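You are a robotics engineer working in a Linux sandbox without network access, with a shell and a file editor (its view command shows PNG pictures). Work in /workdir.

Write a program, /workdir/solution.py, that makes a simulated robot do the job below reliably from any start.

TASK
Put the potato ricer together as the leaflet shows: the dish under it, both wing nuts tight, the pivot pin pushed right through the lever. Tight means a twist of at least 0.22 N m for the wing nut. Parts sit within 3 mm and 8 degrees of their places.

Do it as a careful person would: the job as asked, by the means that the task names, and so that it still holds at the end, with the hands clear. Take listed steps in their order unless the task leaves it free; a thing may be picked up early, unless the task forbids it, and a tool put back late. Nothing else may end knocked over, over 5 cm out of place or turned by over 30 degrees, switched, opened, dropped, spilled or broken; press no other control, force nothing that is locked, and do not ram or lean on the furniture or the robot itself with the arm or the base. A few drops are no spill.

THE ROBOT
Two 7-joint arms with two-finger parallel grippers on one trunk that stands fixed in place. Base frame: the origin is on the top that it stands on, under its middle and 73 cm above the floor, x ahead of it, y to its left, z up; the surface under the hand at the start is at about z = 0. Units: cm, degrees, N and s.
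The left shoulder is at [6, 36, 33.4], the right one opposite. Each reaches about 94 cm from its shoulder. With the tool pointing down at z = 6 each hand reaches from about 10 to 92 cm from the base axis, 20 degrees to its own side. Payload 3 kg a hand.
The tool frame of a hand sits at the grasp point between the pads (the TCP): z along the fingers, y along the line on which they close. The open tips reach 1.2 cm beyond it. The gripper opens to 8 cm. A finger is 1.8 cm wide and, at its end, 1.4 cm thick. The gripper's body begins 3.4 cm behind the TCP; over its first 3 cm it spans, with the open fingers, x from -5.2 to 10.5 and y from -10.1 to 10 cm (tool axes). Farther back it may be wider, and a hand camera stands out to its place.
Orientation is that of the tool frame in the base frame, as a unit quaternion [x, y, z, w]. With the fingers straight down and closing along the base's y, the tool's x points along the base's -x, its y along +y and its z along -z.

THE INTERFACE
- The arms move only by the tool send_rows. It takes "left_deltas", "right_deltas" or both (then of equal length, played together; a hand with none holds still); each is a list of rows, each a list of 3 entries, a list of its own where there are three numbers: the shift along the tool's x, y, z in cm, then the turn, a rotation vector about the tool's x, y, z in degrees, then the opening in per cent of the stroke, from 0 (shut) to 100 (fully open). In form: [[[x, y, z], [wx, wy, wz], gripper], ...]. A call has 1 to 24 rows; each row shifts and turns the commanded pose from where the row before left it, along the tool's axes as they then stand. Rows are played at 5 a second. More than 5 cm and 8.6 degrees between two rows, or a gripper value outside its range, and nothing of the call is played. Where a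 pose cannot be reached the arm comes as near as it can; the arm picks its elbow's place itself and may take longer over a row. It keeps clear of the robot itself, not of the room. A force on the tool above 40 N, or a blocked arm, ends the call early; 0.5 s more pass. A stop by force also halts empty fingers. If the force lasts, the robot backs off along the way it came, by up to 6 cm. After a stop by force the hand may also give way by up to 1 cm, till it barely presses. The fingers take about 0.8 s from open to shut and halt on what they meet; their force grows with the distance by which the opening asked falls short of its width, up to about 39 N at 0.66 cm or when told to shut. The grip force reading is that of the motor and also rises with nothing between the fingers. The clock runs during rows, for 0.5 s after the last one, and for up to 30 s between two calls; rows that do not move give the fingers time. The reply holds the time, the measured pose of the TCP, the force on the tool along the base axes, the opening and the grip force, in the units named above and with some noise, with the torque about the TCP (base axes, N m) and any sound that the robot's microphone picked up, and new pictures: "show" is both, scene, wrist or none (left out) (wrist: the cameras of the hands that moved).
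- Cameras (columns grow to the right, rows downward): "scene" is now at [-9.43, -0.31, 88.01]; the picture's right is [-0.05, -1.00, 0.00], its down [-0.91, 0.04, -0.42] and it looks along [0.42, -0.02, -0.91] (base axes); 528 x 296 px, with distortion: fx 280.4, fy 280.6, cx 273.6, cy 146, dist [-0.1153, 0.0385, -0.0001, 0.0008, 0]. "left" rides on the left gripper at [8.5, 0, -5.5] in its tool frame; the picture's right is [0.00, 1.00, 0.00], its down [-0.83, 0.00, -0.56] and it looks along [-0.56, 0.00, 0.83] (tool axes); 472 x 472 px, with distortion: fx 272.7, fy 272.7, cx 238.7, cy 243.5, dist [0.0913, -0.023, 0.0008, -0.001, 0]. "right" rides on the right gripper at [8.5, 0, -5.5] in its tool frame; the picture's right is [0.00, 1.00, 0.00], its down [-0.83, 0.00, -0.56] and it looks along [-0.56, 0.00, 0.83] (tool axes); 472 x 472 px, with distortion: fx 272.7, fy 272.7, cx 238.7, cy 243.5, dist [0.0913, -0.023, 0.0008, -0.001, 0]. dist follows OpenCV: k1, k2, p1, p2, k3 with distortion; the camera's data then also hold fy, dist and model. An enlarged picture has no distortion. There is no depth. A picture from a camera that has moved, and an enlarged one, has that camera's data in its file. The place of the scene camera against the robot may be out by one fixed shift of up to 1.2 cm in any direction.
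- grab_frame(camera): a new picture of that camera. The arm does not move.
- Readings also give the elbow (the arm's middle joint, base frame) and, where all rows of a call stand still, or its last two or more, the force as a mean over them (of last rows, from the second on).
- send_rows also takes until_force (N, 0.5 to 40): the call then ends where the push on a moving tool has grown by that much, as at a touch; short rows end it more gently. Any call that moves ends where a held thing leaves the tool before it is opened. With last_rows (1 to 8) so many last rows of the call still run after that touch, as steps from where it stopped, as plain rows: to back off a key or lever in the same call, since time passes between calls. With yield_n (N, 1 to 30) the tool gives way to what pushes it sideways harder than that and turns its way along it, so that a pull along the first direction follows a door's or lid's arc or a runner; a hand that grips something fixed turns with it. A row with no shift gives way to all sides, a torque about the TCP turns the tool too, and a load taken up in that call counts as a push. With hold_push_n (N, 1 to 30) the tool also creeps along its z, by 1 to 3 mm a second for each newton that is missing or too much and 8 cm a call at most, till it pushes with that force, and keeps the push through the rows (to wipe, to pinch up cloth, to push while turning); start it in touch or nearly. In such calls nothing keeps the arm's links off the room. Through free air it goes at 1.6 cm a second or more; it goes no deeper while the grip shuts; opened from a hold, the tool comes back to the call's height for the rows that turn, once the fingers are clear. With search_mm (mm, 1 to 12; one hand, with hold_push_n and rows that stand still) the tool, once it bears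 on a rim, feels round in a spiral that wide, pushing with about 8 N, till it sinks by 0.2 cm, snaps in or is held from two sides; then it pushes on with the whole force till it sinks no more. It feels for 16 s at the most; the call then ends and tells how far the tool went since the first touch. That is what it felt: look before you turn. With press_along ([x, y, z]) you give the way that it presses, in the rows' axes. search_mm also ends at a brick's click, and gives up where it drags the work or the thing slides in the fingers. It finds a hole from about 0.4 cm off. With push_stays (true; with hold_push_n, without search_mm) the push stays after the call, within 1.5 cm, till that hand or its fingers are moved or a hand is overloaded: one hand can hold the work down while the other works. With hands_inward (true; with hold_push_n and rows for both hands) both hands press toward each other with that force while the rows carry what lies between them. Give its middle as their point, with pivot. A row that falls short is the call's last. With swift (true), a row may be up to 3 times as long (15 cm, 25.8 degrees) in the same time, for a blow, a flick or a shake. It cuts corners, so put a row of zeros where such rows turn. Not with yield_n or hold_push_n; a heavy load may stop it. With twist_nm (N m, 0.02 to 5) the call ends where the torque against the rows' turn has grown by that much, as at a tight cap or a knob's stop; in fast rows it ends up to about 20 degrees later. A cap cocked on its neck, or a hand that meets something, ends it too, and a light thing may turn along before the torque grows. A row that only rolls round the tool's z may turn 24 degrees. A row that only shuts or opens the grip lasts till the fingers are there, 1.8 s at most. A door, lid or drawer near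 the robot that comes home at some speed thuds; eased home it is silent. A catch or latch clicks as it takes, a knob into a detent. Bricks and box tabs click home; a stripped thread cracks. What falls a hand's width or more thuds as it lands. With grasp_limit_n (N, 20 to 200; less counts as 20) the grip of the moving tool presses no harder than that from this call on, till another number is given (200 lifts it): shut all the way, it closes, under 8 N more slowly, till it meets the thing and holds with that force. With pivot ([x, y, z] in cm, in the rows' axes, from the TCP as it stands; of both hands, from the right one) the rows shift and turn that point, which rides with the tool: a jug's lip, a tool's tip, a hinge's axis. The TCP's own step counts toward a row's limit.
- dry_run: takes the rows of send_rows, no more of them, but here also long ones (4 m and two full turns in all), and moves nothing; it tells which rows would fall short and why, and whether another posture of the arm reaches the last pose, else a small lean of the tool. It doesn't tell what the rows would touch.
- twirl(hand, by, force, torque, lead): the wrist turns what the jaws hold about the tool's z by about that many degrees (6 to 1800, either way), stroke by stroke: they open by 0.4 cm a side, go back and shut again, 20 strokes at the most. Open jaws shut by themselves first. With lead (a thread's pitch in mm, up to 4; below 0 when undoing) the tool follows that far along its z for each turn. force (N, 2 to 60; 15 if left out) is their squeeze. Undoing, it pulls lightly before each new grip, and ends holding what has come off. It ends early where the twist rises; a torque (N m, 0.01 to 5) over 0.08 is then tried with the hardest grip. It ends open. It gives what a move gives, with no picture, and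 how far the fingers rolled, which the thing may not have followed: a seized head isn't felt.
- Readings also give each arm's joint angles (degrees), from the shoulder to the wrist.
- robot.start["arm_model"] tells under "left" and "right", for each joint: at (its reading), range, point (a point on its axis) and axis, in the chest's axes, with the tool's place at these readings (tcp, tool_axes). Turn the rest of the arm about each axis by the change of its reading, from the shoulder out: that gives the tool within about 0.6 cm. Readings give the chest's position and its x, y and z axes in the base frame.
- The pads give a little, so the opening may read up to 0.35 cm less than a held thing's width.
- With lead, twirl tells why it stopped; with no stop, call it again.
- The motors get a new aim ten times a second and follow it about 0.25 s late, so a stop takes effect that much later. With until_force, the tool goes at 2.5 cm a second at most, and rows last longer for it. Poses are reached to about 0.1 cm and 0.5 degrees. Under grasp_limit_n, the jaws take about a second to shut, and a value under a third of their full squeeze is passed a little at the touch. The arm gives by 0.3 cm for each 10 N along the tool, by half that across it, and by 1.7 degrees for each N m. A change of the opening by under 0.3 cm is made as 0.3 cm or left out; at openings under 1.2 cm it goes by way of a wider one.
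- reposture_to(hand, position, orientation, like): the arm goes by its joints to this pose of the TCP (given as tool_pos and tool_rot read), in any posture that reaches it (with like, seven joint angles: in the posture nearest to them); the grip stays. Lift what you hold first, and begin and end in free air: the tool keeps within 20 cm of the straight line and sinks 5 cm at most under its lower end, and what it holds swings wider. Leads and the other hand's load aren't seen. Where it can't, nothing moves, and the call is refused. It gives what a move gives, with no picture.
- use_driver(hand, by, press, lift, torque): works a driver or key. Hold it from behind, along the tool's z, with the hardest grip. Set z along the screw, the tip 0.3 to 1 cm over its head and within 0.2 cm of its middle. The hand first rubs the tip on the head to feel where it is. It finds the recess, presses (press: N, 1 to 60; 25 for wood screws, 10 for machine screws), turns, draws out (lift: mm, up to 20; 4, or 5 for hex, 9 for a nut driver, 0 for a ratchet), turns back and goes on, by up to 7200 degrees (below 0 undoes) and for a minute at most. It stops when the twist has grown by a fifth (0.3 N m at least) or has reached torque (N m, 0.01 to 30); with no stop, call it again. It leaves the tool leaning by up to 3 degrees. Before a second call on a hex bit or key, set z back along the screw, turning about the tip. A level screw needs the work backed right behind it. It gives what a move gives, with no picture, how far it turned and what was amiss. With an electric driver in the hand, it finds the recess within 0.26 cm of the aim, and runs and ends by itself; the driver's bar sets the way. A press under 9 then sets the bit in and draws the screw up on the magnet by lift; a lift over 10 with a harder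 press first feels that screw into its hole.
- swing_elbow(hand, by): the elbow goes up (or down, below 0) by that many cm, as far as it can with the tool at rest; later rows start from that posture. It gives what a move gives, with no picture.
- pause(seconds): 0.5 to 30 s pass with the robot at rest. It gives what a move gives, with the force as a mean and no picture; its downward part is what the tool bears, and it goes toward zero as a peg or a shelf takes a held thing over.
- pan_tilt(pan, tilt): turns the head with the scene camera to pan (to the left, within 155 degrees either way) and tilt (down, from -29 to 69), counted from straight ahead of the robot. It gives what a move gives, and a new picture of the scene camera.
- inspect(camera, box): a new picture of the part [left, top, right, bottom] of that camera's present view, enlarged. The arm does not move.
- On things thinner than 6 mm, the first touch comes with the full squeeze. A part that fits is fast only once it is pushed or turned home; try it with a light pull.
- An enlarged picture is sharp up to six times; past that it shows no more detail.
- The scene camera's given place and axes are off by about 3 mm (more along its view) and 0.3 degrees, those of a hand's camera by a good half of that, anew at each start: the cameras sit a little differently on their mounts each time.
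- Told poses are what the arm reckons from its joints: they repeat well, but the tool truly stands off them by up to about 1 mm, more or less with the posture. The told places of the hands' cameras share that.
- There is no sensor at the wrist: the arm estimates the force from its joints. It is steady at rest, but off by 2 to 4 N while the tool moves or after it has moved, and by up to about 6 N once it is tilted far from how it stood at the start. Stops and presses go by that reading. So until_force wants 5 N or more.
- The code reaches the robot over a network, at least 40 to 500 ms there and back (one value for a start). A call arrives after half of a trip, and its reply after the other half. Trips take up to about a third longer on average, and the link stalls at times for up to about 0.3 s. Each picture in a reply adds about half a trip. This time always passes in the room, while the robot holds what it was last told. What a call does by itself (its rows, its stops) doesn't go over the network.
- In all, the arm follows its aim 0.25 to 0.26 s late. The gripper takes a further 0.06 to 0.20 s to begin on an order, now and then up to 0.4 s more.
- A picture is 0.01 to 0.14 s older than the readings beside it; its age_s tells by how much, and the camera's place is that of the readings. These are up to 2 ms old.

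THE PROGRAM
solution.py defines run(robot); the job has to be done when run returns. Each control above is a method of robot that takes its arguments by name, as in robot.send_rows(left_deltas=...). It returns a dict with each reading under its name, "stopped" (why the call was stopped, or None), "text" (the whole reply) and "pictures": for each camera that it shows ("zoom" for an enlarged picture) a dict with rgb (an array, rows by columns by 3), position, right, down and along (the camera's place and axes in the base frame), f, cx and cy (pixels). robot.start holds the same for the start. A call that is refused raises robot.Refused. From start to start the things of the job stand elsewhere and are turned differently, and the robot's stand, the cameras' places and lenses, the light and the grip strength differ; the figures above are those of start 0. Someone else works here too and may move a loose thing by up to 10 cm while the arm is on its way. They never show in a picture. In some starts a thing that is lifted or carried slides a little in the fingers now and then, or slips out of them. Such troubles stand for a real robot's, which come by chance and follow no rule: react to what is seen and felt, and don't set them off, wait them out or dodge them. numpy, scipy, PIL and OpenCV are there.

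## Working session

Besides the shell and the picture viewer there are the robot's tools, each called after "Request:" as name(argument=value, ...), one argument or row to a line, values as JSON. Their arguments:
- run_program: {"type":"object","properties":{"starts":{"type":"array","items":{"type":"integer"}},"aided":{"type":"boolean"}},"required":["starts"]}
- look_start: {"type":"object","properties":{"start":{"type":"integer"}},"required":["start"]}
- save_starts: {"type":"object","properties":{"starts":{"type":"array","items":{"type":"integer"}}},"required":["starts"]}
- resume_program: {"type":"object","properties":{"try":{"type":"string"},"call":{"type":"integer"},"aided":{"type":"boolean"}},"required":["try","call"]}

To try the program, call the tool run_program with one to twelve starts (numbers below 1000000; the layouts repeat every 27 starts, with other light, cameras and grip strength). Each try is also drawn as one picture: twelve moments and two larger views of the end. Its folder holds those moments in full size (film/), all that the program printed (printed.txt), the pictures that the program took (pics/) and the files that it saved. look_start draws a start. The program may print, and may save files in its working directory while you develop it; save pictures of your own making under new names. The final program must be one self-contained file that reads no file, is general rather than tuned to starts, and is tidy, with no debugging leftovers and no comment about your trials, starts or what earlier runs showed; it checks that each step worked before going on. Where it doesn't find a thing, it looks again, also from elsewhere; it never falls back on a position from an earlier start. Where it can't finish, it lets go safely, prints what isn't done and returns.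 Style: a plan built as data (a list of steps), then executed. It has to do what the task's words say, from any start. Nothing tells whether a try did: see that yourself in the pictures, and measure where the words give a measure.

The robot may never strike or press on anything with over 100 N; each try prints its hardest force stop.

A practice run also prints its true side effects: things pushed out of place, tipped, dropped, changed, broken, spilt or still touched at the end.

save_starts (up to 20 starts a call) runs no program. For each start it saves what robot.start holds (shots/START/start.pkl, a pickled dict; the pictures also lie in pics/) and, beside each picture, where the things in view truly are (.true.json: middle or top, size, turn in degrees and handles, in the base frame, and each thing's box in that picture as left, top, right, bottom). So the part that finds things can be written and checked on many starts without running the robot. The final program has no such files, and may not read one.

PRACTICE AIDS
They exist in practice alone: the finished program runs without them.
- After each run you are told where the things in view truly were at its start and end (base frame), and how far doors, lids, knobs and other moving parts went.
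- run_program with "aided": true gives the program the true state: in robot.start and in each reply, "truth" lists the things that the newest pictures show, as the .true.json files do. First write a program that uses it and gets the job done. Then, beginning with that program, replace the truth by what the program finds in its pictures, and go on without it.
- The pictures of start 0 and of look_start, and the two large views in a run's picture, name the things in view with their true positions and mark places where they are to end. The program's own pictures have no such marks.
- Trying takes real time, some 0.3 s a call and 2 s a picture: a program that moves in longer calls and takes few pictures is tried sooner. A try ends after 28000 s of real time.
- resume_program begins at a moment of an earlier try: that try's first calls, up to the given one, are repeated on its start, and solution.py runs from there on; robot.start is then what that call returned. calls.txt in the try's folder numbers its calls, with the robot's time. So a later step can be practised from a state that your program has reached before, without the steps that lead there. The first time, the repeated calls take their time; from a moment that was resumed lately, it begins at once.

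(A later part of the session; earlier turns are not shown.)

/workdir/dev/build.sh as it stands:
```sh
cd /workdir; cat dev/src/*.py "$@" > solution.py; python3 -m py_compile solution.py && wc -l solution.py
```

```bash
cd /workdir; cat dev/src/j_job.py
```

```text
# ---------------------------------------------------------------- the steps

Site = namedtuple("Site", "cost post path in_way")
HOVER = 3.5
THREAD_PITCH = 0.125
NUT_SEAT = SHOULDER_HEIGHT + 1
TURNING_HEIGHT = NUT_SEAT + 1.7
TIGHT = 0.45
PIN_SEAT = PIVOT @ shift(1.17, 0, -1)
PINNED_WIDTH = 4.82
TRIES = 8


def trail(pose, post, goal):
    """The poses that the stand goes through when it is drawn by one post, trailing on its far edge."""
    lead, tail, poses = carry(pose, post * X), carry(pose, -np.sign(post) * 9.5 * X), [pose]
    for point in np.linspace(lead, goal, 2 + int(length(goal - lead) / 2))[1:]:
        heading = unit(point - tail)
        tail = point - heading * (POST + 9.5)
        along = heading * np.sign(post)
        poses.append(flat(*(point - heading * POST)[:2], np.degrees(np.arctan2(along[1], along[0]))))
    return poses


def footprint(path, border=0.0):
    plate = grid(np.linspace(-1, 1, 16) * (9.5 + border), np.linspace(-1, 1, 10) * (5.75 + border), [0])
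    return np.vstack([carry(pose, plate) for pose in path])


class Job:
    """The steps of the assembly."""

    def __init__(self, robot):
        self.room = Room()
        self.body = Body(robot, self.room)
        self.arms = {side: Arm(self.body, side) for side in SIDES}
        self.eyes = Eyes(self.body, self.arms)
        self.hands = Hands(self.room, self.arms, self.eyes)

    def get_ready(self):
        """Take the hands up and out of the way, and check their cameras."""
        self.body.call("pan_tilt", pan=0, tilt=HEAD_TILT)
        for side, arm in self.arms.items():
            out = (arm.pose[:3, 3] - SHOULDER * MIRROR[side]) * (1, 1, 0)
            raised = shift(z=40 - arm.pose[2, 3]) @ arm.pose
            arm.attempt(raised, frame(unit(out) * min(0, 45 - length(out))) @ raised)
        for arm in sorted(self.arms.values(), key=lambda each: abs(each.pose[1, 3])):
            arm.rest()
            arm.calibrate()

    def survey(self):
        self.eyes.survey()

    def sites(self):
        """The places to which the stand could be drawn, the best first."""
        stand, found = self.room.stand, []
        fixed = cKDTree(np.vstack([self.room.clutter, FIXTURES.cloud, self.room.leaflet.cloud()])[:, :2])
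        margin = min(3, fixed.query(footprint([stand.pose])[:, :2])[0].min() - 0.3)
        for post, bend, distance in itertools.product((-POST, POST), range(-40, 41, 10), range(0, 40, 2)):
            goal = carry(stand.pose, post * X + np.sign(post) * distance * rotation(Z, bend) @ X)
            path = trail(stand.pose, post, goal) if distance else [stand.pose]
            swept = cKDTree(footprint(path)[:, :2])
            if fixed.query(swept.data)[0].min() > margin:
                in_way = [each for each in self.room.loose()
                          if distance and swept.query(each.cloud()[:, :2])[0].min() < 1.6]
                x = path[-1][0, 3]
                cost = (reach_penalty(carry(path[-1], np.outer((-POST, POST), X))).sum() + 4 * len(in_way)
                        + 1.5 * max(0, 25 - x, x - 31) + abs(bend) / 20 + distance / 20)
                found.append(Site(cost, post, path, in_way))
        return sorted(found, key=lambda site: site.cost)

    def place_stand(self):
        """Draw the stand to where both hands can work on it, clearing its way first."""
        stand = self.room.stand
        for _ in range(12):
            site, holder = self.sites()[0], self.hands.holder()
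            print("site", round(site.cost, 1), site.path[-1][:2, 3], round(yaw_of(site.path[-1])), [each.name for each in site.in_way])  # DEBUG
            in_way = [holder.held] if holder else [each for each in self.room.loose() if each.lost] + site.in_way
            if in_way:
                first = min(in_way, key=lambda each: length(each.pose[:2, 3] - site.path[-1][:2, 3]))
                self.hands.put_aside(first, footprint(site.path, 2))
            elif self.draw_stand(site):
                stand.pose = stand.nearest(stand.pose, self.room.leaflet.pose)
                return
        raise Trouble("the stand could not be brought within reach")

    def draw_stand(self, site):
        """Take the stand by a stud and draw it along; tells whether it has come to its site."""
        stand, expected, paths = self.room.stand, self.room.stand.pose, []
        for flip, pitch in itertools.product((90, 270), PITCHES[:5]):
            grip = shift(site.post, 0, STUD_HEIGHT - 0.8) @ turn(Z, flip) @ DOWN @ turn(Y, pitch)
            poses = [shift(z=7) @ stand.pose] + site.path[::3] + site.path[-1:]
            paths.append(((pitch / 10) ** 2, [pose @ grip for pose in poses]))
        arm, (_, first, *_) = self.hands.reach(paths, 3.5, [stand])
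        grasp = Grasp(0, inverse(stand.pose) @ first, 0.75, 3.5)
        if self.eyes.locate(arm, stand) and apart(expected, stand.pose)[0] < 2:
            if len(site.path) == 1:
                return True
            path = [stand.pose @ inverse(expected) @ pose @ grasp.pose for pose in site.path]
            arm.move(shift(z=7) @ path[0])
            self.hands.close_on(arm, stand, grasp, path[0])
            arm.attempt(*[shift(z=0.8) @ pose for pose in path], path[-1], stride=1)
            stand.pose = level(arm.pose @ inverse(grasp.pose))
            arm.grip(grasp.opening)
            arm.withdraw()
            if self.eyes.locate(arm, stand):
                return apart(site.path[-1], stand.pose)[0] < 4
        self.eyes.seek(stand)
        return False

    def next_part(self, name, seat):
        holder, place = self.hands.holder(), carry(self.room.stand.pose, seat[:3, 3])
        if holder and (holder.held.name != name or holder.regrip):
            self.hands.put_aside(holder.held)
        elif holder:
            return holder.held
        return min((each for each in self.room.loose() if each.name == name),
                   key=lambda each: length(each.pose[:3, 3] - place))

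    def fit_part(self, name, seat, entry, guide, fall=0.0, slack=0.3):
        """Lower a part on to its seat, aiming by a guide. It first meets the others at the height of entry, is let go
        at the height of fall over its seat, and may slide on by itself if it stops within slack of that."""
        stand, thing = self.room.stand, self.next_part(name, seat)
        release = shift(z=fall) @ seat
        depth, least = entry - release[2, 3], POOR_MATCH
        arm = self.hands.fetch(thing, Goal(thing.alike(stand.pose @ release), depth + HOVER))
        try:
            for attempt in itertools.count():
                hover = arm.pose
                self.eyes.gauge_stand(arm, *guide)
                short = self.hands.lower(arm, stand.pose @ release, depth, feel=not fall and slack < 1)
                if self.eyes.gauge_hold(arm) and short < (slack if attempt else 0.3):
                    break
                arm.move(shift(z=hover[2, 3] - arm.pose[2, 3]) @ arm.pose, stride=1)
                if attempt == 2 or not self.eyes.gauge_hold(arm):
                    arm.regrip = attempt == 2
                    raise Trouble(f"the {name} does not go down to its seat")
        except Slip:
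            least = CLEAR_MATCH * 0.8
        self.hands.let_go(arm, thing, stand.pose @ seat)
        self.eyes.check_seat(arm, thing, min(slack + fall, depth), least)
        thing.fitted = True

    def tighten(self, post):
        """Turn the wing nut on a post down until it is tight."""
        nut = min(self.room.named("nut"), key=lambda each: length((each.pose - self.room.stand.pose @ post)[:2, 3]))
        grasp = grasps("nut")[0]._replace(opening=4.8)
        firsts = [flat(*nut.pose[:2, 3], yaw, TURNING_HEIGHT) @ DOWN for yaw in range(0, 360, 20)]
        paths = [(0, [shift(z=7) @ first] + [first @ turn(Z, roll) for roll in range(0, 211, 30)]) for first in firsts]
        arm, (_, first, *_) = self.hands.reach(paths, grasp.opening, [nut])
        arm.move(shift(z=4) @ first)
        self.eyes.gauge_nut(arm, nut)
        first = frame((*nut.pose[:2, 3], TURNING_HEIGHT), first[:3, :3])
        roll = yaw_of(inverse(first) @ nut.pose @ grasp.pose) % 180
        arm.move(*[shift(z=4) @ first @ turn(Z, angle) for angle in (roll / 2, roll)])
        self.hands.close_on(arm, nut, grasp, first @ turn(Z, roll))
        self.wind(arm, first, roll)
        arm.roll(-15, 5)
        arm.grip(grasp.opening)
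        arm.move(shift(z=4) @ arm.pose, stride=1)
        self.eyes.gauge_nut(arm, nut)
        if nut.pose[2, 3] > NUT_SEAT + 0.35:
            raise Trouble("the wing nut is not down on the bridge")

    def wind(self, arm, first, roll):
        """Turn the gripped wing nut half a turn at a time, from a roll beyond the first tool pose, till it is tight.
        Each new grip is taken halfway toward where the nut has drawn the hand."""
        for _ in range(24):
            stopped = arm.roll(180 - roll, 22.5, THREAD_PITCH, twist_nm=0.3)
            print("stroke", _, stopped, arm.pose[:3, 3], arm.reading("moment"), arm.reading("wrist_force"), arm.width)  # DEBUG
            roll, drawn = 180, arm.pose
            if stopped:
                arm.roll(-15, 5)
                if arm.roll(45, 2.5, twist_nm=TIGHT):
                    print("top up", arm.reading("moment"), arm.width, mark())  # DEBUG
                    return
                roll = (yaw_of(inverse(first) @ arm.pose) + 45) % 360 - 45
            arm.grip(arm.grasp.opening)
            if roll > 160:
                roll -= 180
                if arm.roll(-180, 22.5, twist_nm=0.6):
                    raise Trouble("the fingers caught on something beside the wing nut")
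            centre = np.r_[(drawn + arm.pose)[:2, 3] / 2, TURNING_HEIGHT]
            arm.send([arm.row(np.r_[carry(inverse(arm.pose), centre), 0, 0, 0])])
            arm.grip(0)
            if not 0.4 < arm.width < 2.9:
                raise Trouble("the fingers lost the wing nut")
        raise Trouble("the wing nut does not get tight")

    def line_up_lever(self):
        """Slide the lever along its slots till its eye is in line with the holes in the bridge."""
        lever, grasp = self.room.named("lever")[0], grasps("lever")[0]
        grips = [each for each in grasps("lever") if each.width == grasp.width and each.cost < 10]
        paths = [(each.cost, [shift(z=rise) @ lever.pose @ each.pose for rise in (5, 0)]) for each in grips]
        arm, (_, end) = self.hands.reach(paths, grasp.opening, [lever])
        grasp = grasp._replace(pose=inverse(lever.pose) @ end)
        for _ in range(4):
            self.eyes.gauge_stand(arm, *BY_BRIDGE)
            self.eyes.gauge_lever(arm, lever)
            seat = self.room.stand.pose @ SEATS["lever"]
            if apart(seat, lever.pose)[0] < 0.15:
                return
            arm.move(shift(z=4) @ lever.pose @ grasp.pose)
            self.hands.close_on(arm, lever, grasp, lever.pose @ grasp.pose)
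            lifted = [shift(z=0.3) @ pose @ grasp.pose for pose in (lever.pose, seat)]
            arm.attempt(*lifted, seat @ grasp.pose, stride=0.3, until_force=TOUCH)
            self.hands.let_go(arm, lever, arm.pose @ inverse(grasp.pose))
            lever.pose = seat @ shift(y=(inverse(seat) @ lever.pose)[1, 3])
        raise Trouble("the eye of the lever does not line up")

    def start_pin(self):
        """Put the pivot pin through the near cheek of the bridge and on into the lever's eye."""
        bridge, pin = self.room.named("bridge")[0], self.next_part("pin", PIN_SEAT)
        arm = self.hands.fetch(pin, Goal([bridge.pose @ PIN_SEAT @ shift(3)], HOVER))
        for _ in range(3):
            hover = arm.pose
            self.eyes.gauge_stand(arm, *BY_BRIDGE)
            end, way = bridge.pose @ PIN_SEAT @ inverse(arm.hold), -bridge.pose[:3, 0]
            start = frame(-2.9 * way) @ end
            arm.move(shift(z=2) @ start, start, stride=1)
            short = self.hands.insert(arm, end, way, True)
            if short < 1.1:
                self.hands.let_go(arm, pin, bridge.pose @ PIN_SEAT @ shift(max(0, short)))
                self.eyes.check_seat(arm, pin)
                pin.fitted = True
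                return
            arm.move(frame(way * (short - 2.9)) @ arm.pose, stride=0.5)
            arm.move(hover, stride=1)
            self.eyes.gauge_hold(arm)
        arm.regrip = True
        raise Trouble("the pin does not go into its hole")

    def press_pin(self):
        """Squeeze the pin home between the fingers, one on its head and one behind the far cheek."""
        bridge, pin = self.room.named("bridge")[0], self.room.named("pin")[0]
        middle = 0.96 + (inverse(bridge.pose @ PIN_SEAT) @ pin.pose)[0, 3] / 4
        grips = [(pitch, PIVOT @ shift(middle, 0, 0.2) @ turn(Z, flip) @ DOWN @ turn(Y, pitch))
                 for flip in (90, 270) for pitch in PITCHES[:5]]
        paths = [((pitch / 10) ** 2, [shift(z=rise) @ bridge.pose @ grip for rise in (6, 0)]) for pitch, grip in grips]
        arm, (_, end) = self.hands.reach(paths, FULL_OPENING, [pin])
        grasp = Grasp(0, inverse(bridge.pose) @ end, PINNED_WIDTH, FULL_OPENING)
        self.eyes.gauge_stand(arm, *BY_BRIDGE)
        arm.move(shift(z=6) @ bridge.pose @ grasp.pose)
        self.hands.close_on(arm, pin, grasp, bridge.pose @ grasp.pose)
        self.body.call("pause", seconds=1)
        short = arm.width - PINNED_WIDTH
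        print("pressed", arm.width, arm.reading("wrist_force"), mark())  # DEBUG
        self.hands.let_go(arm, pin, bridge.pose @ PIN_SEAT @ shift(max(0, short)))
        if short > 0.15:
            raise Trouble("the pin is not home")
        self.eyes.check_seat(arm, pin)

    def clear_hands(self):
        for arm in self.arms.values():
            arm.rest()

    def back_off(self):
        """After trouble, take the hands up from the work, and remember where they failed."""
        for arm in self.arms.values():
            if arm.task is not None:
                self.room.mishaps.append((arm.side, arm.task))
            with contextlib.suppress(Trouble):
                if arm.way_out and not arm.held:
                    arm.grip(min(FULL_OPENING, max(arm.opening, arm.width + 2)))
                arm.withdraw()

    def perform(self, step):
        """Do one step, beginning it anew after trouble."""
        for left in range(TRIES - 1, -1, -1):
            for arm in self.arms.values():
                arm.task = None
            try:
                return step.action(self, **step.arguments)
            except Trouble as trouble:
                print(f"While trying to {step.title}: {trouble}.")
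                self.back_off()
                if not left:
                    raise

    def give_up(self):
        """Put down what is held, and take the hands away."""
        with contextlib.suppress(Trouble):
            if self.hands.holder():
                self.hands.put_aside(self.hands.holder().held)
        with contextlib.suppress(Trouble):
            self.clear_hands()


# ---------------------------------------------------------------- the plan

Step = namedtuple("Step", "title action arguments")
SEATS = {name: shift(z=height) for name, height in dict(
    stand=0, posts=0, dish=1.5, cradle=7.05, sieve=7.4, barrel=7.7, plunger=7.7, bridge=SHOULDER_HEIGHT).items()}
SEATS["lever"] = SEATS["bridge"] @ PIVOT @ inverse(LEVER_EYE)
BY_BRIDGE = ("bridge", SEATS["bridge"])


def fitting(title, name, entry, guide, **more):
    return Step(title, Job.fit_part, dict(name=name, seat=SEATS[name], entry=entry, guide=(guide, SEATS[guide]), **more))


def threading(title, name, post, height, **more):
    return Step(title, Job.fit_part,
                dict(name=name, seat=shift(z=height) @ post, entry=STUD_HEIGHT, guide=("post", post), **more))


PLAN = [
    Step("get ready", Job.get_ready, {}),
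    Step("find the parts", Job.survey, {}),
    Step("set the stand within reach", Job.place_stand, {}),
    fitting("put the dish in its ring", "dish", 1.8, "stand"),
    threading("slip on the first spacer", "spacer", POSTS[0], 1.5, fall=9.3, slack=4.0),
    threading("slip on the second spacer", "spacer", POSTS[1], 1.5, fall=9.3, slack=4.0),
    fitting("slide the cradle down the posts", "cradle", STUD_HEIGHT, "posts", slack=7.5),
    fitting("put the sieve in the cradle", "sieve", 8.0, "cradle"),
    fitting("put the barrel in the sieve", "barrel", 9.3, "sieve"),
    fitting("put the plunger in the barrel", "plunger", 13.6, "barrel", slack=4.5),
    fitting("put the bridge on the posts", "bridge", 18.5, "posts"),
    threading("put on the first wing nut", "nut", POSTS[0], 17.55),
    Step("tighten the first wing nut", Job.tighten, dict(post=POSTS[0])),
    threading("put on the second wing nut", "nut", POSTS[1], 17.55),
    Step("tighten the second wing nut", Job.tighten, dict(post=POSTS[1])),
    fitting("lay the lever in the bridge", "lever", 20.6, "bridge", slack=0.9),
    Step("line up the eye of the lever", Job.line_up_lever, {}),
    Step("put the pivot pin in", Job.start_pin, {}),
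    Step("press the pivot pin home", Job.press_pin, {}),
    Step("take the hands away", Job.clear_hands, {}),
]


def run(robot):
    job = Job(robot)
    for index, step in enumerate(PLAN):
        if checkpoint(job, index, step):  # DEBUG
            continue  # DEBUG
        try:
            job.perform(step)
        except Trouble:
            job.give_up()
            print(f"Not done: {'; '.join(each.title for each in PLAN[index:])}.")
            return
    print("The potato ricer is put together.")
```

```bash
cd /workdir; cat dev/L.py dev/plansim.py tmp/w7.py; echo "RESUME=('025_start14', 15)" > tmp/r.py; bash dev/build.sh dev/rec.py tmp/r.py; python3 -m pyflakes solution.py 2>&1 | head; ls runs/025_start14 runs/025_start6
```

```text
"""offline helpers: loads the sources into this namespace"""
import glob,pickle,sys,time,os
for _f in sorted(glob.glob('/workdir/dev/src/*.py')): exec(compile(open(_f).read(),_f,'exec'))
np.set_printoptions(precision=2, suppress=True, linewidth=200)
_r=open('/workdir/dev/rec.py').read(); exec(_r[_r.index('NAMES='):_r.index('class Rec')])
def load(run):
    log=pickle.load(open(f'/workdir/runs/{run}/log.pkl','rb')); st={}
    out=[]
    for i,(name,kw,e,tag) in enumerate(log):
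        st={**st,**{k:v for k,v in e.items() if k!='pictures'}}
        out.append(dict(i=i,name=name,kw=kw,tag=tag,state=st,reply=e))
    return out
def picture(c,cam=None):
    ps=c['reply']['pictures']; p=dict(ps[cam] if cam else list(ps.values())[0]); p['rgb']=cv2.imdecode(p['rgb'],1); return p
def toolpose(c,h): return frame(c['state'][h+'_tool_pos'],Rotation.from_quat(c['state'][h+'_tool_rot']).as_matrix())
def truth(log):
    T={}
    for c in log:
        for t in c['reply'].get('truth') or []: T[(t['name'],round(t['centre'][0]/2),round(t['centre'][1]/2))]=t
    return [Thing(NAMES[t['name']],true_pose(t)) for t in T.values() if t['name'] in NAMES]
def sheet(f,ims,cols,scale=1):
    ims=[np.clip(i,0,255).astype(np.uint8) for i in ims]
    if scale!=1: ims=[cv2.resize(i,None,fx=scale,fy=scale,interpolation=cv2.INTER_AREA if scale<1 else cv2.INTER_CUBIC) for i in ims]
    h=max(i.shape[0] for i in ims)+2;w=max(i.shape[1] for i in ims)+2
    M=np.zeros((h*((len(ims)+cols-1)//cols),w*cols,3),np.uint8)
    for k,i in enumerate(ims): M[k//cols*h:k//cols*h+i.shape[0],k%cols*w:k%cols*w+i.shape[1]]=i
    cv2.imwrite('/workdir/tmp/'+f,M[...,::-1])
def draw(view,things,im=None,col=(0,255,0),step=.15,scale=1):
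    if im is None: im=cv2.resize(np.clip(255*(view.rgb/255)**.8,0,255).astype(np.uint8),None,fx=scale,fy=scale,interpolation=cv2.INTER_CUBIC)
    for t in things:
        P,D=t.model.edges(carry(inverse(t.pose),view.eye),step)
        for x,y in (view.project(carry(t.pose,P))+.5)*scale-.5:
            if 0<=x<im.shape[1]-1 and 0<=y<im.shape[0]-1: im[int(round(y)),int(round(x))]=col
    return im
def closeups(runs,name):
    out=[]
    for run in runs:
        log=load(run); T=truth(log)
        for c in log:
            if c['tag']==name and c['name']=='inspect':
                v=View(picture(c)); h=c['kw']['camera']; v.tool=toolpose(c,h); v.side=h; v.run=run
                t=min([t for t in T if t.name==name],key=lambda t:length(t.pose[:2,3]-v.tool[:2,3]))
                v.hand=[block(*b,pose=v.tool) for b in finger_boxes(8)]
                out.append((v,Thing(name,t.pose.copy()),[o for o in T if o is not t]))
    return out
def quickfit(v,t,others,reach=.5,doubt=(1,1,.1,.1,.1,5)):
    P0=t.pose; o=Outline(v,t,others); t.pose=o.search(P0,(reach,reach,0,2 if t.model.symmetry else 0))
    o=Outline(v,t,others); t.pose=o.refine(t.pose,P0,np.array(doubt)); return o,untwist(inverse(P0)@t.pose)
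R18=['018_start%d'%n for n in(27,30,31,34,35,38,39,41)]
def rect(v,P,o,a,b,ar,br,s=100,gam=.6,step=.5):
    """ortho picture of plane o+a*i+b*j (part frame P)"""
    A=np.arange(ar[0],ar[1],1/s);B=np.arange(br[1],br[0],-1/s)
    pts=np.array(o,float)+A[None,:,None]*np.array(a)+B[:,None,None]*np.array(b)
    im=(255*(v.sample(v.project(carry(P,pts)))/255).clip(0,1)**gam).astype(np.uint8).copy(); ov=im.copy()
    for x in np.arange(np.ceil(ar[0]/step)*step,ar[1],step):
        c=int(round((x-ar[0])*s)); cv2.line(ov,(c,0),(c,len(B)),(0,255,255),1); cv2.putText(im,'%g'%x,(c+2,12),0,.4,(0,0,255),1);cv2.putText(ov,'%g'%x,(c+2,12),0,.4,(0,0,255),1)
    for y in np.arange(np.ceil(br[0]/step)*step,br[1],step):
        c=int(round((br[1]-y)*s)); cv2.line(ov,(0,c),(len(A),c),(0,255,255),1); cv2.putText(im,'%g'%y,(2,c-2),0,.4,(0,0,255),1);cv2.putText(ov,'%g'%y,(2,c-2),0,.4,(0,0,255),1)
    return cv2.addWeighted(im,.7,ov,.3,0)
def shot(run,i,name):
    log=load(run); T=truth(log); v=View(picture(log[i])); 
    ts=[t for t in T if t.name==name]; t=min(ts,key=lambda t:length(v.project(t.pose[:3,3])-236)); return v,t
def mosaic(run,tag='scene',side=None):
    log=load(run); cs=[c for c in log if c['tag']==tag and c['name']=='inspect' and (side is None or c['kw']['camera']==side)]
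    room=Room(); room.joints={s:np.array(cs[0]['state'][s+'_joint angles']) for s in SIDES}
    B=room.robot_balls()[np.r_[0:14,len(MAST):len(MAST)+2*len(BALL_RADII)]]
    e=View(picture(cs[0])).eye; B=B[length(B[:,:3]-e)>B[:,3]+14]
    hand=[] if side is None else [block(*b,pose=toolpose(cs[0],side)) for b in finger_boxes(8)]
    tiles=[View(picture(c),balls=B,hand=hand) for c in cs]
    return tiles,truth(log)
def replay_view(log,i,mounts=None):
    """the View of an inspect call, as the program had it"""
    c=log[i]; h=c['kw']['camera']; T=toolpose(c,h); s=c['state']
    room=Room(); room.joints={k:np.array(s[k+'_joint angles']) for k in SIDES}
    pose=T@(mounts[h] if mounts else MOUNT)
    hand=[block(*box,pose=T) for box in np.add(finger_boxes(s[h+'_gripper_width'])+HAND_BOXES[:1],(-0.1,0.1))]
    v=View(picture(c),pose,room.screens(pose[:3,3]),hand+FIXTURES.shapes); v.tool=T; v.side=h; return v
def mounts_of(run):
    S=pickle.load(open(sorted(glob.glob(f'/workdir/runs/{run}/ckpt*.pkl'),key=lambda f:int(f.split('ckpt')[1][:-4]))[-1],'rb')); return {h:S[h][1] for h in SIDES}
def true_things(log,i):
    return [Thing(NAMES[t['name']],true_pose(t)) for t in log[i]['reply'].get('truth') or [] if t['name'] in NAMES]
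"""runs the whole plan on the kinematic stand-in, with perfect sight"""
import os,sys,io,time,traceback; os.chdir('/workdir/tmp'); os.environ['OMP_NUM_THREADS']=os.environ['OPENBLAS_NUM_THREADS']='1'
exec(open('/workdir/dev/fake.py').read())
from multiprocessing import Pool
LAY=pickle.load(open('layouts.pkl','rb'))
def sim(n):
    G={}; exec(''.join(open(f).read() for f in sorted(glob.glob('/workdir/dev/src/*.py')))+open('/workdir/dev/rec.py').read(),G)
    out=io.StringIO(); G['print']=lambda *a,**k:print(*a,file=out); E=G['Eyes']; A=G['Arm']; F=Fake(G,n)
    def survey(s):
        R=s.room; R.things=[G['Thing'](G['NAMES'][t['name']],G['true_pose'](t)) for t in LAY[n] if t['name'] in G['NAMES']]
        P=[np.array([[-50,0,0.]])]
        for t in LAY[n]:
            if t['name'] not in G['NAMES'] and 'leaflet' not in t['name']:
                P.append(G['carry'](G['flat'](*t['centre'][:2],t['yaw']),G['grid'](*[np.arange(-x/2-1,x/2+1.5) for x in t['size'][:2]],[0])))
        if R.stand.pose[1,3]>0: P.append(G['grid'](np.arange(18,50.),np.arange(-60,-21.),[0]))
        P=np.vstack(P); R.clutter=np.vstack([P+[0,0,h] for h in(7,5,3,1)])
        c=G['grid'](np.arange(-10,76.),np.arange(-90,91.),[0]); R.unusable=np.vstack([P,c[(np.hypot(c[:,0]+1,abs(c[:,1])-35)<13)|(c[:,0]<-8)]])
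    E.survey=survey
    for m in('locate','gauge_hold','gauge_stand','gauge_nut','check_seat'): setattr(E,m,lambda *a:True)
    E.gauge_nut=lambda s,a,n:setattr(n,'pose',G['shift'](z=16.8)@G['level'](n.pose))
    A.calibrate=lambda s:None
    A.width=property(lambda s:max(s.opening,s.grasp.width if s.grasp else 0))
    roll=A.roll; cnt=[0]
    def r2(s,*a,**k):
        roll(s,*a,**k); c=k.get('twist_nm',1)<.5; cnt[0]+=c; return c and cnt[0]%4 in(3,0)
    S=G['Space']; route=S.route
    def rt(s,start,end,load):
        try: return route(s,start,end,load)
        except G['Trouble']:
            pickle.dump((s.side,s.points,s.balls,start,end,load,s.room.leaflet.pose),open(f'noway{n}_{F.t:.0f}.pkl','wb')); raise
    S.route=rt
    A.roll=r2; t0=time.time()
    try: G['work'](F)
    except Exception: print(traceback.format_exc(),file=out)
    open(f'plan{n}.txt','w').write(out.getvalue()); T=out.getvalue().split('\n')
    return f'{n} cpu {time.time()-t0:.0f} sim {F.t:.0f} '+[l for l in T if l.startswith('site')][0]+' '+' '.join('%s%s%s%s'%(w[1][:3],w[2][0].upper(),w[3].split('.')[0],'' if w[4] in('0.0','None') else '/'+w[4].split('.')[0]) for w in[l.split() for l in T if l.startswith('plan')])+''.join('\n    '+l[:150] for l in T if l.startswith(('While','Not done')) or 'Error' in l)
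if __name__=='__main__':
    for r in Pool(2).imap(sim,list(map(int,sys.argv[1:]))): print(r,flush=True)
exec(open('/workdir/dev/L.py').read())
ims=[]
for a in sys.argv[2:]:
    run,i,*names=a.split(':'); i=int(i); log=load(run); v=replay_view(log,i,mounts_of(run))
    ims.append(draw(v,[t for t in true_things(log,i) if t.name in names]))
sheet('a.png',ims,int(sys.argv[1]))
2206 solution.py
python3.13: No module named pyflakes
runs/025_start14:
calls.txt
ckpt0.pkl
ckpt1.pkl
ckpt10.pkl
ckpt11.pkl
ckpt12.pkl
ckpt13.pkl
ckpt14.pkl
ckpt15.pkl
ckpt2.pkl
ckpt3.pkl
ckpt4.pkl
ckpt5.pkl
ckpt6.pkl
ckpt7.pkl
ckpt8.pkl
ckpt9.pkl
dbg.txt
film
film.png
log.pkl
pics
printed.txt
solution.py

runs/025_start6:
calls.txt
ckpt0.pkl
ckpt1.pkl
ckpt10.pkl
ckpt11.pkl
ckpt12.pkl
ckpt13.pkl
ckpt14.pkl
ckpt15.pkl
ckpt2.pkl
ckpt3.pkl
ckpt4.pkl
ckpt5.pkl
ckpt6.pkl
ckpt7.pkl
ckpt8.pkl
ckpt9.pkl
dbg.txt
film
film.png
log.pkl
pics
printed.txt
solution.py
```

Request:
resume_program(
  try="025_start14",
  call=494,
  aided=true,
)

```text
start 14: the program ran to its end; ended at 1141 s after 77 calls; force stops 0; side effects: none; picture: runs/028_start14/film.png
truly, at the start (base frame, cm): ricer stand middle [29.1, 33.3, 9.2], turned -88.0 degrees; spacer tube middle [30.8, 58.4, 2.8], turned -61.0 degrees; ricer cradle middle [40.8, 58.7, 0.5], turned -77.0 degrees; ricing sieve middle [42.1, 40.9, 1.0], turned -82.0 degrees; ricer barrel middle [40.9, 24.7, 3.0], turned -99.0 degrees; ricer plunger middle [31.0, 13.5, 5.5], turned -78.0 degrees; ricer bridge middle [16.2, 11.3, 2.4], turned -66.0 degrees; ricer lever middle [32.5, -4.8, 0.9], turned -96.0 degrees; pivot pin middle [45.9, 13.2, 1.0], turned -82.0 degrees; wing nut middle [40.5, 13.4, 1.0], turned -85.0 degrees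; ricer leaflet middle [59.8, 33.3, 13.3], turned -87.0 degrees; short vented board middle [45.5, -30.5, 3.2], turned -90.0 degrees; green lid knob middle [23.5, -17.5, 1.7], turned -180.0 degrees; short vented board middle [41.5, -30.5, 3.2], turned -90.0 degrees; short vented board middle [37.5, -30.5, 3.2], turned -90.0 degrees
truly, at the end (base frame, cm): ricer stand middle [29.9, 1.6, 9.2], turned -86.0 degrees; mash dish middle [30.0, 1.6, 3.7], turned -177.0 degrees; spacer tube middle [30.3, -5.4, 4.3], turned -158.0 degrees; spacer tube middle [29.4, 8.6, 4.3], turned 141.0 degrees; ricer cradle middle [29.9, 1.6, 7.5], turned -86.0 degrees; ricing sieve middle [29.8, 1.6, 8.4], turned -131.0 degrees; ricer barrel middle [29.9, 1.7, 10.7], turned -105.0 degrees; ricer plunger middle [29.9, 1.6, 13.2], turned -85.0 degrees; ricer bridge middle [30.1, 1.6, 18.2], turned -86.0 degrees; ricer lever middle [25.8, 1.4, 19.5], turned -86.0 degrees; pivot pin middle [34.9, 0.7, 19.4], turned -86.0 degrees; wing nut middle [30.3, -5.4, 17.8], turned 70.0 degrees; wing nut middle [29.4, 8.6, 17.8], turned -122.0 degrees
The potato ricer is put together.
```

```bash
cd /workdir; cat runs/028_start14/dbg.txt; cat runs/028_start14/printed.txt
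```

```text
== 15 lay the lever in the bridge 983.8 #0 cpu 0
plan lever right 21.0 0.0
   located lever 0.72 err [ 0.02 -0.01  0.  ] yaw -0.1 tilt 0.0/0 #7 cpu 2
grip lever 0.77 28.1
guide bridge [ 0.14 -0.03  0.03 -0.01  0.   -0.02] 0.45
   stand stand 0.45 err [ 0.06 -0.1   0.  ] yaw -0.5 tilt 0.0/0 #16 cpu 2
   #18 send_rows stopped in row 11 (right hand): the force on the tool changed by as much as was asked; the 
lower lever 0.01 [0.03 0.04 0.01] [1.4, -1.9, -0.3] #18 cpu 2
seat lever [-0.01 -0.06  0.01 -0.27  0.05 -0.05] 0.82
   seated lever 0.82 err [-0.09 -0.04  0.3 ] yaw 0.5 tilt 0.0/2 #21 cpu 2
== 16 line up the eye of the lever 1024.8 #21 cpu 2
guide bridge [-0.02 -0.01 -0.02 -0.02 -0.05  0.05] 0.72
   stand stand 0.72 err [ 0.04 -0.08  0.  ] yaw -0.4 tilt 0.0/0 #25 cpu 3
lever [-0.01 -0.01  0.   -0.   -0.    0.02] 0.78
   lever lever 0.78 err [-0.11 -0.03  0.3 ] yaw 0.6 tilt 0.0/2 #26 cpu 3
== 17 put the pivot pin in 1029.3 #26 cpu 3
plan pin None inf None
plan pin left 16.7 12.0
plan pin left 20.8 12.0
   located pin 0.68 err [ 0.   -0.01  0.  ] yaw 0.5 tilt 0.0/0 #30 cpu 5
grip pin 4.58 28.0
hold pin [ 0.2  -0.01 -0.22  0.59 -0.09  0.31] 0.73
   held pin 0.73 err [-0.16 -0.04  0.25] yaw -0.7 tilt 0.5/0 #35 cpu 6
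hold pin [-0.01 -0.01  0.01  0.23  0.04  0.17] 0.76
   held pin 0.76 err [-0.15 -0.04  0.23] yaw -0.4 tilt 0.1/1 #38 cpu 6
   #40 send_rows stopped in row 9 (left hand): the force on the tool changed by as much as was asked; the c 
lower pin -0.14 [-0.04  0.05 -0.14] [1.0, 0.4, 1.7] #40 cpu 6
aside pin [42. 20.]
plan pin left 14.0 2.0
   located pin 0.64 err [-0.01  0.01  0.  ] yaw 0.0 tilt 0.0/0 #46 cpu 7
grip pin 1.96 28.2
hold pin [-0.16  0.    0.04 -0.12  3.49  0.27] 0.75
   held pin 0.75 err [-0.05  0.01  0.02] yaw -0.3 tilt 3.8/0 #51 cpu 8
hold pin [ 0.03  0.   -0.03 -0.04 -0.32  0.01] 0.67
   held pin 0.67 err [-0.02 -0.11  0.26] yaw -0.5 tilt 0.8/4 #55 cpu 9
guide bridge [-0.02 -0.09 -0.1   0.05  0.01 -0.19] 0.64
   stand stand 0.64 err [-0.05 -0.06  0.  ] yaw -0.6 tilt 0.0/0 #56 cpu 9
   #58 send_rows stopped in row 7 (left hand): the force on the tool changed by as much as was asked; the c 
lower pin 1.68 [ 0.08 -1.68  0.1 ] [0.7, 0.6, 3.2] #58 cpu 9
   #59 send_rows stopped in row 2 (left hand): it sank and bears again, or is held from two sides; the comm the left tool went since the first touch: [-0.09, 1.44, 0.02]
felt pin 0.17 [-0.02 -0.17  0.17] [1.4, -0.8, 0.3] #59 cpu 9
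seat pin [-0.2  -0.01  0.04 -0.21 -0.56 -0.01] 0.65
   seated pin 0.65 err [0.02 0.01 0.2 ] yaw 0.4 tilt 0.0/3 #62 cpu 10
== 18 press the pivot pin home 1109.5 #62 cpu 10
guide bridge [ 0.02  0.07 -0.01  0.   -0.01  0.37] 0.71
   stand stand 0.71 err [-0.07 -0.08  0.  ] yaw -0.2 tilt 0.0/0 #67 cpu 10
grip pin 4.9 28.1
pressed 4.9 [2.0, 1.2, 0.2] #71 cpu 10
seat pin [-0.05 -0.18  0.11 -0.44  0.92 -1.38] 0.16
perched pin [-0.07 -0.28  0.21 -0.97  1.   -1.49] 0.16
seat pin [-0.02 -0.14  0.04 -1.46  0.5  -1.14] 0.39
perched pin [-0.03 -0.25  0.2  -2.11  0.72 -1.16] 0.24
   seated pin 0.39 err [0.09 0.01 0.2 ] yaw -0.2 tilt 0.0/4 #76 cpu 11
== 19 take the hands away 1137.5 #76 cpu 11
The potato ricer is put together.
The potato ricer is put together.
```

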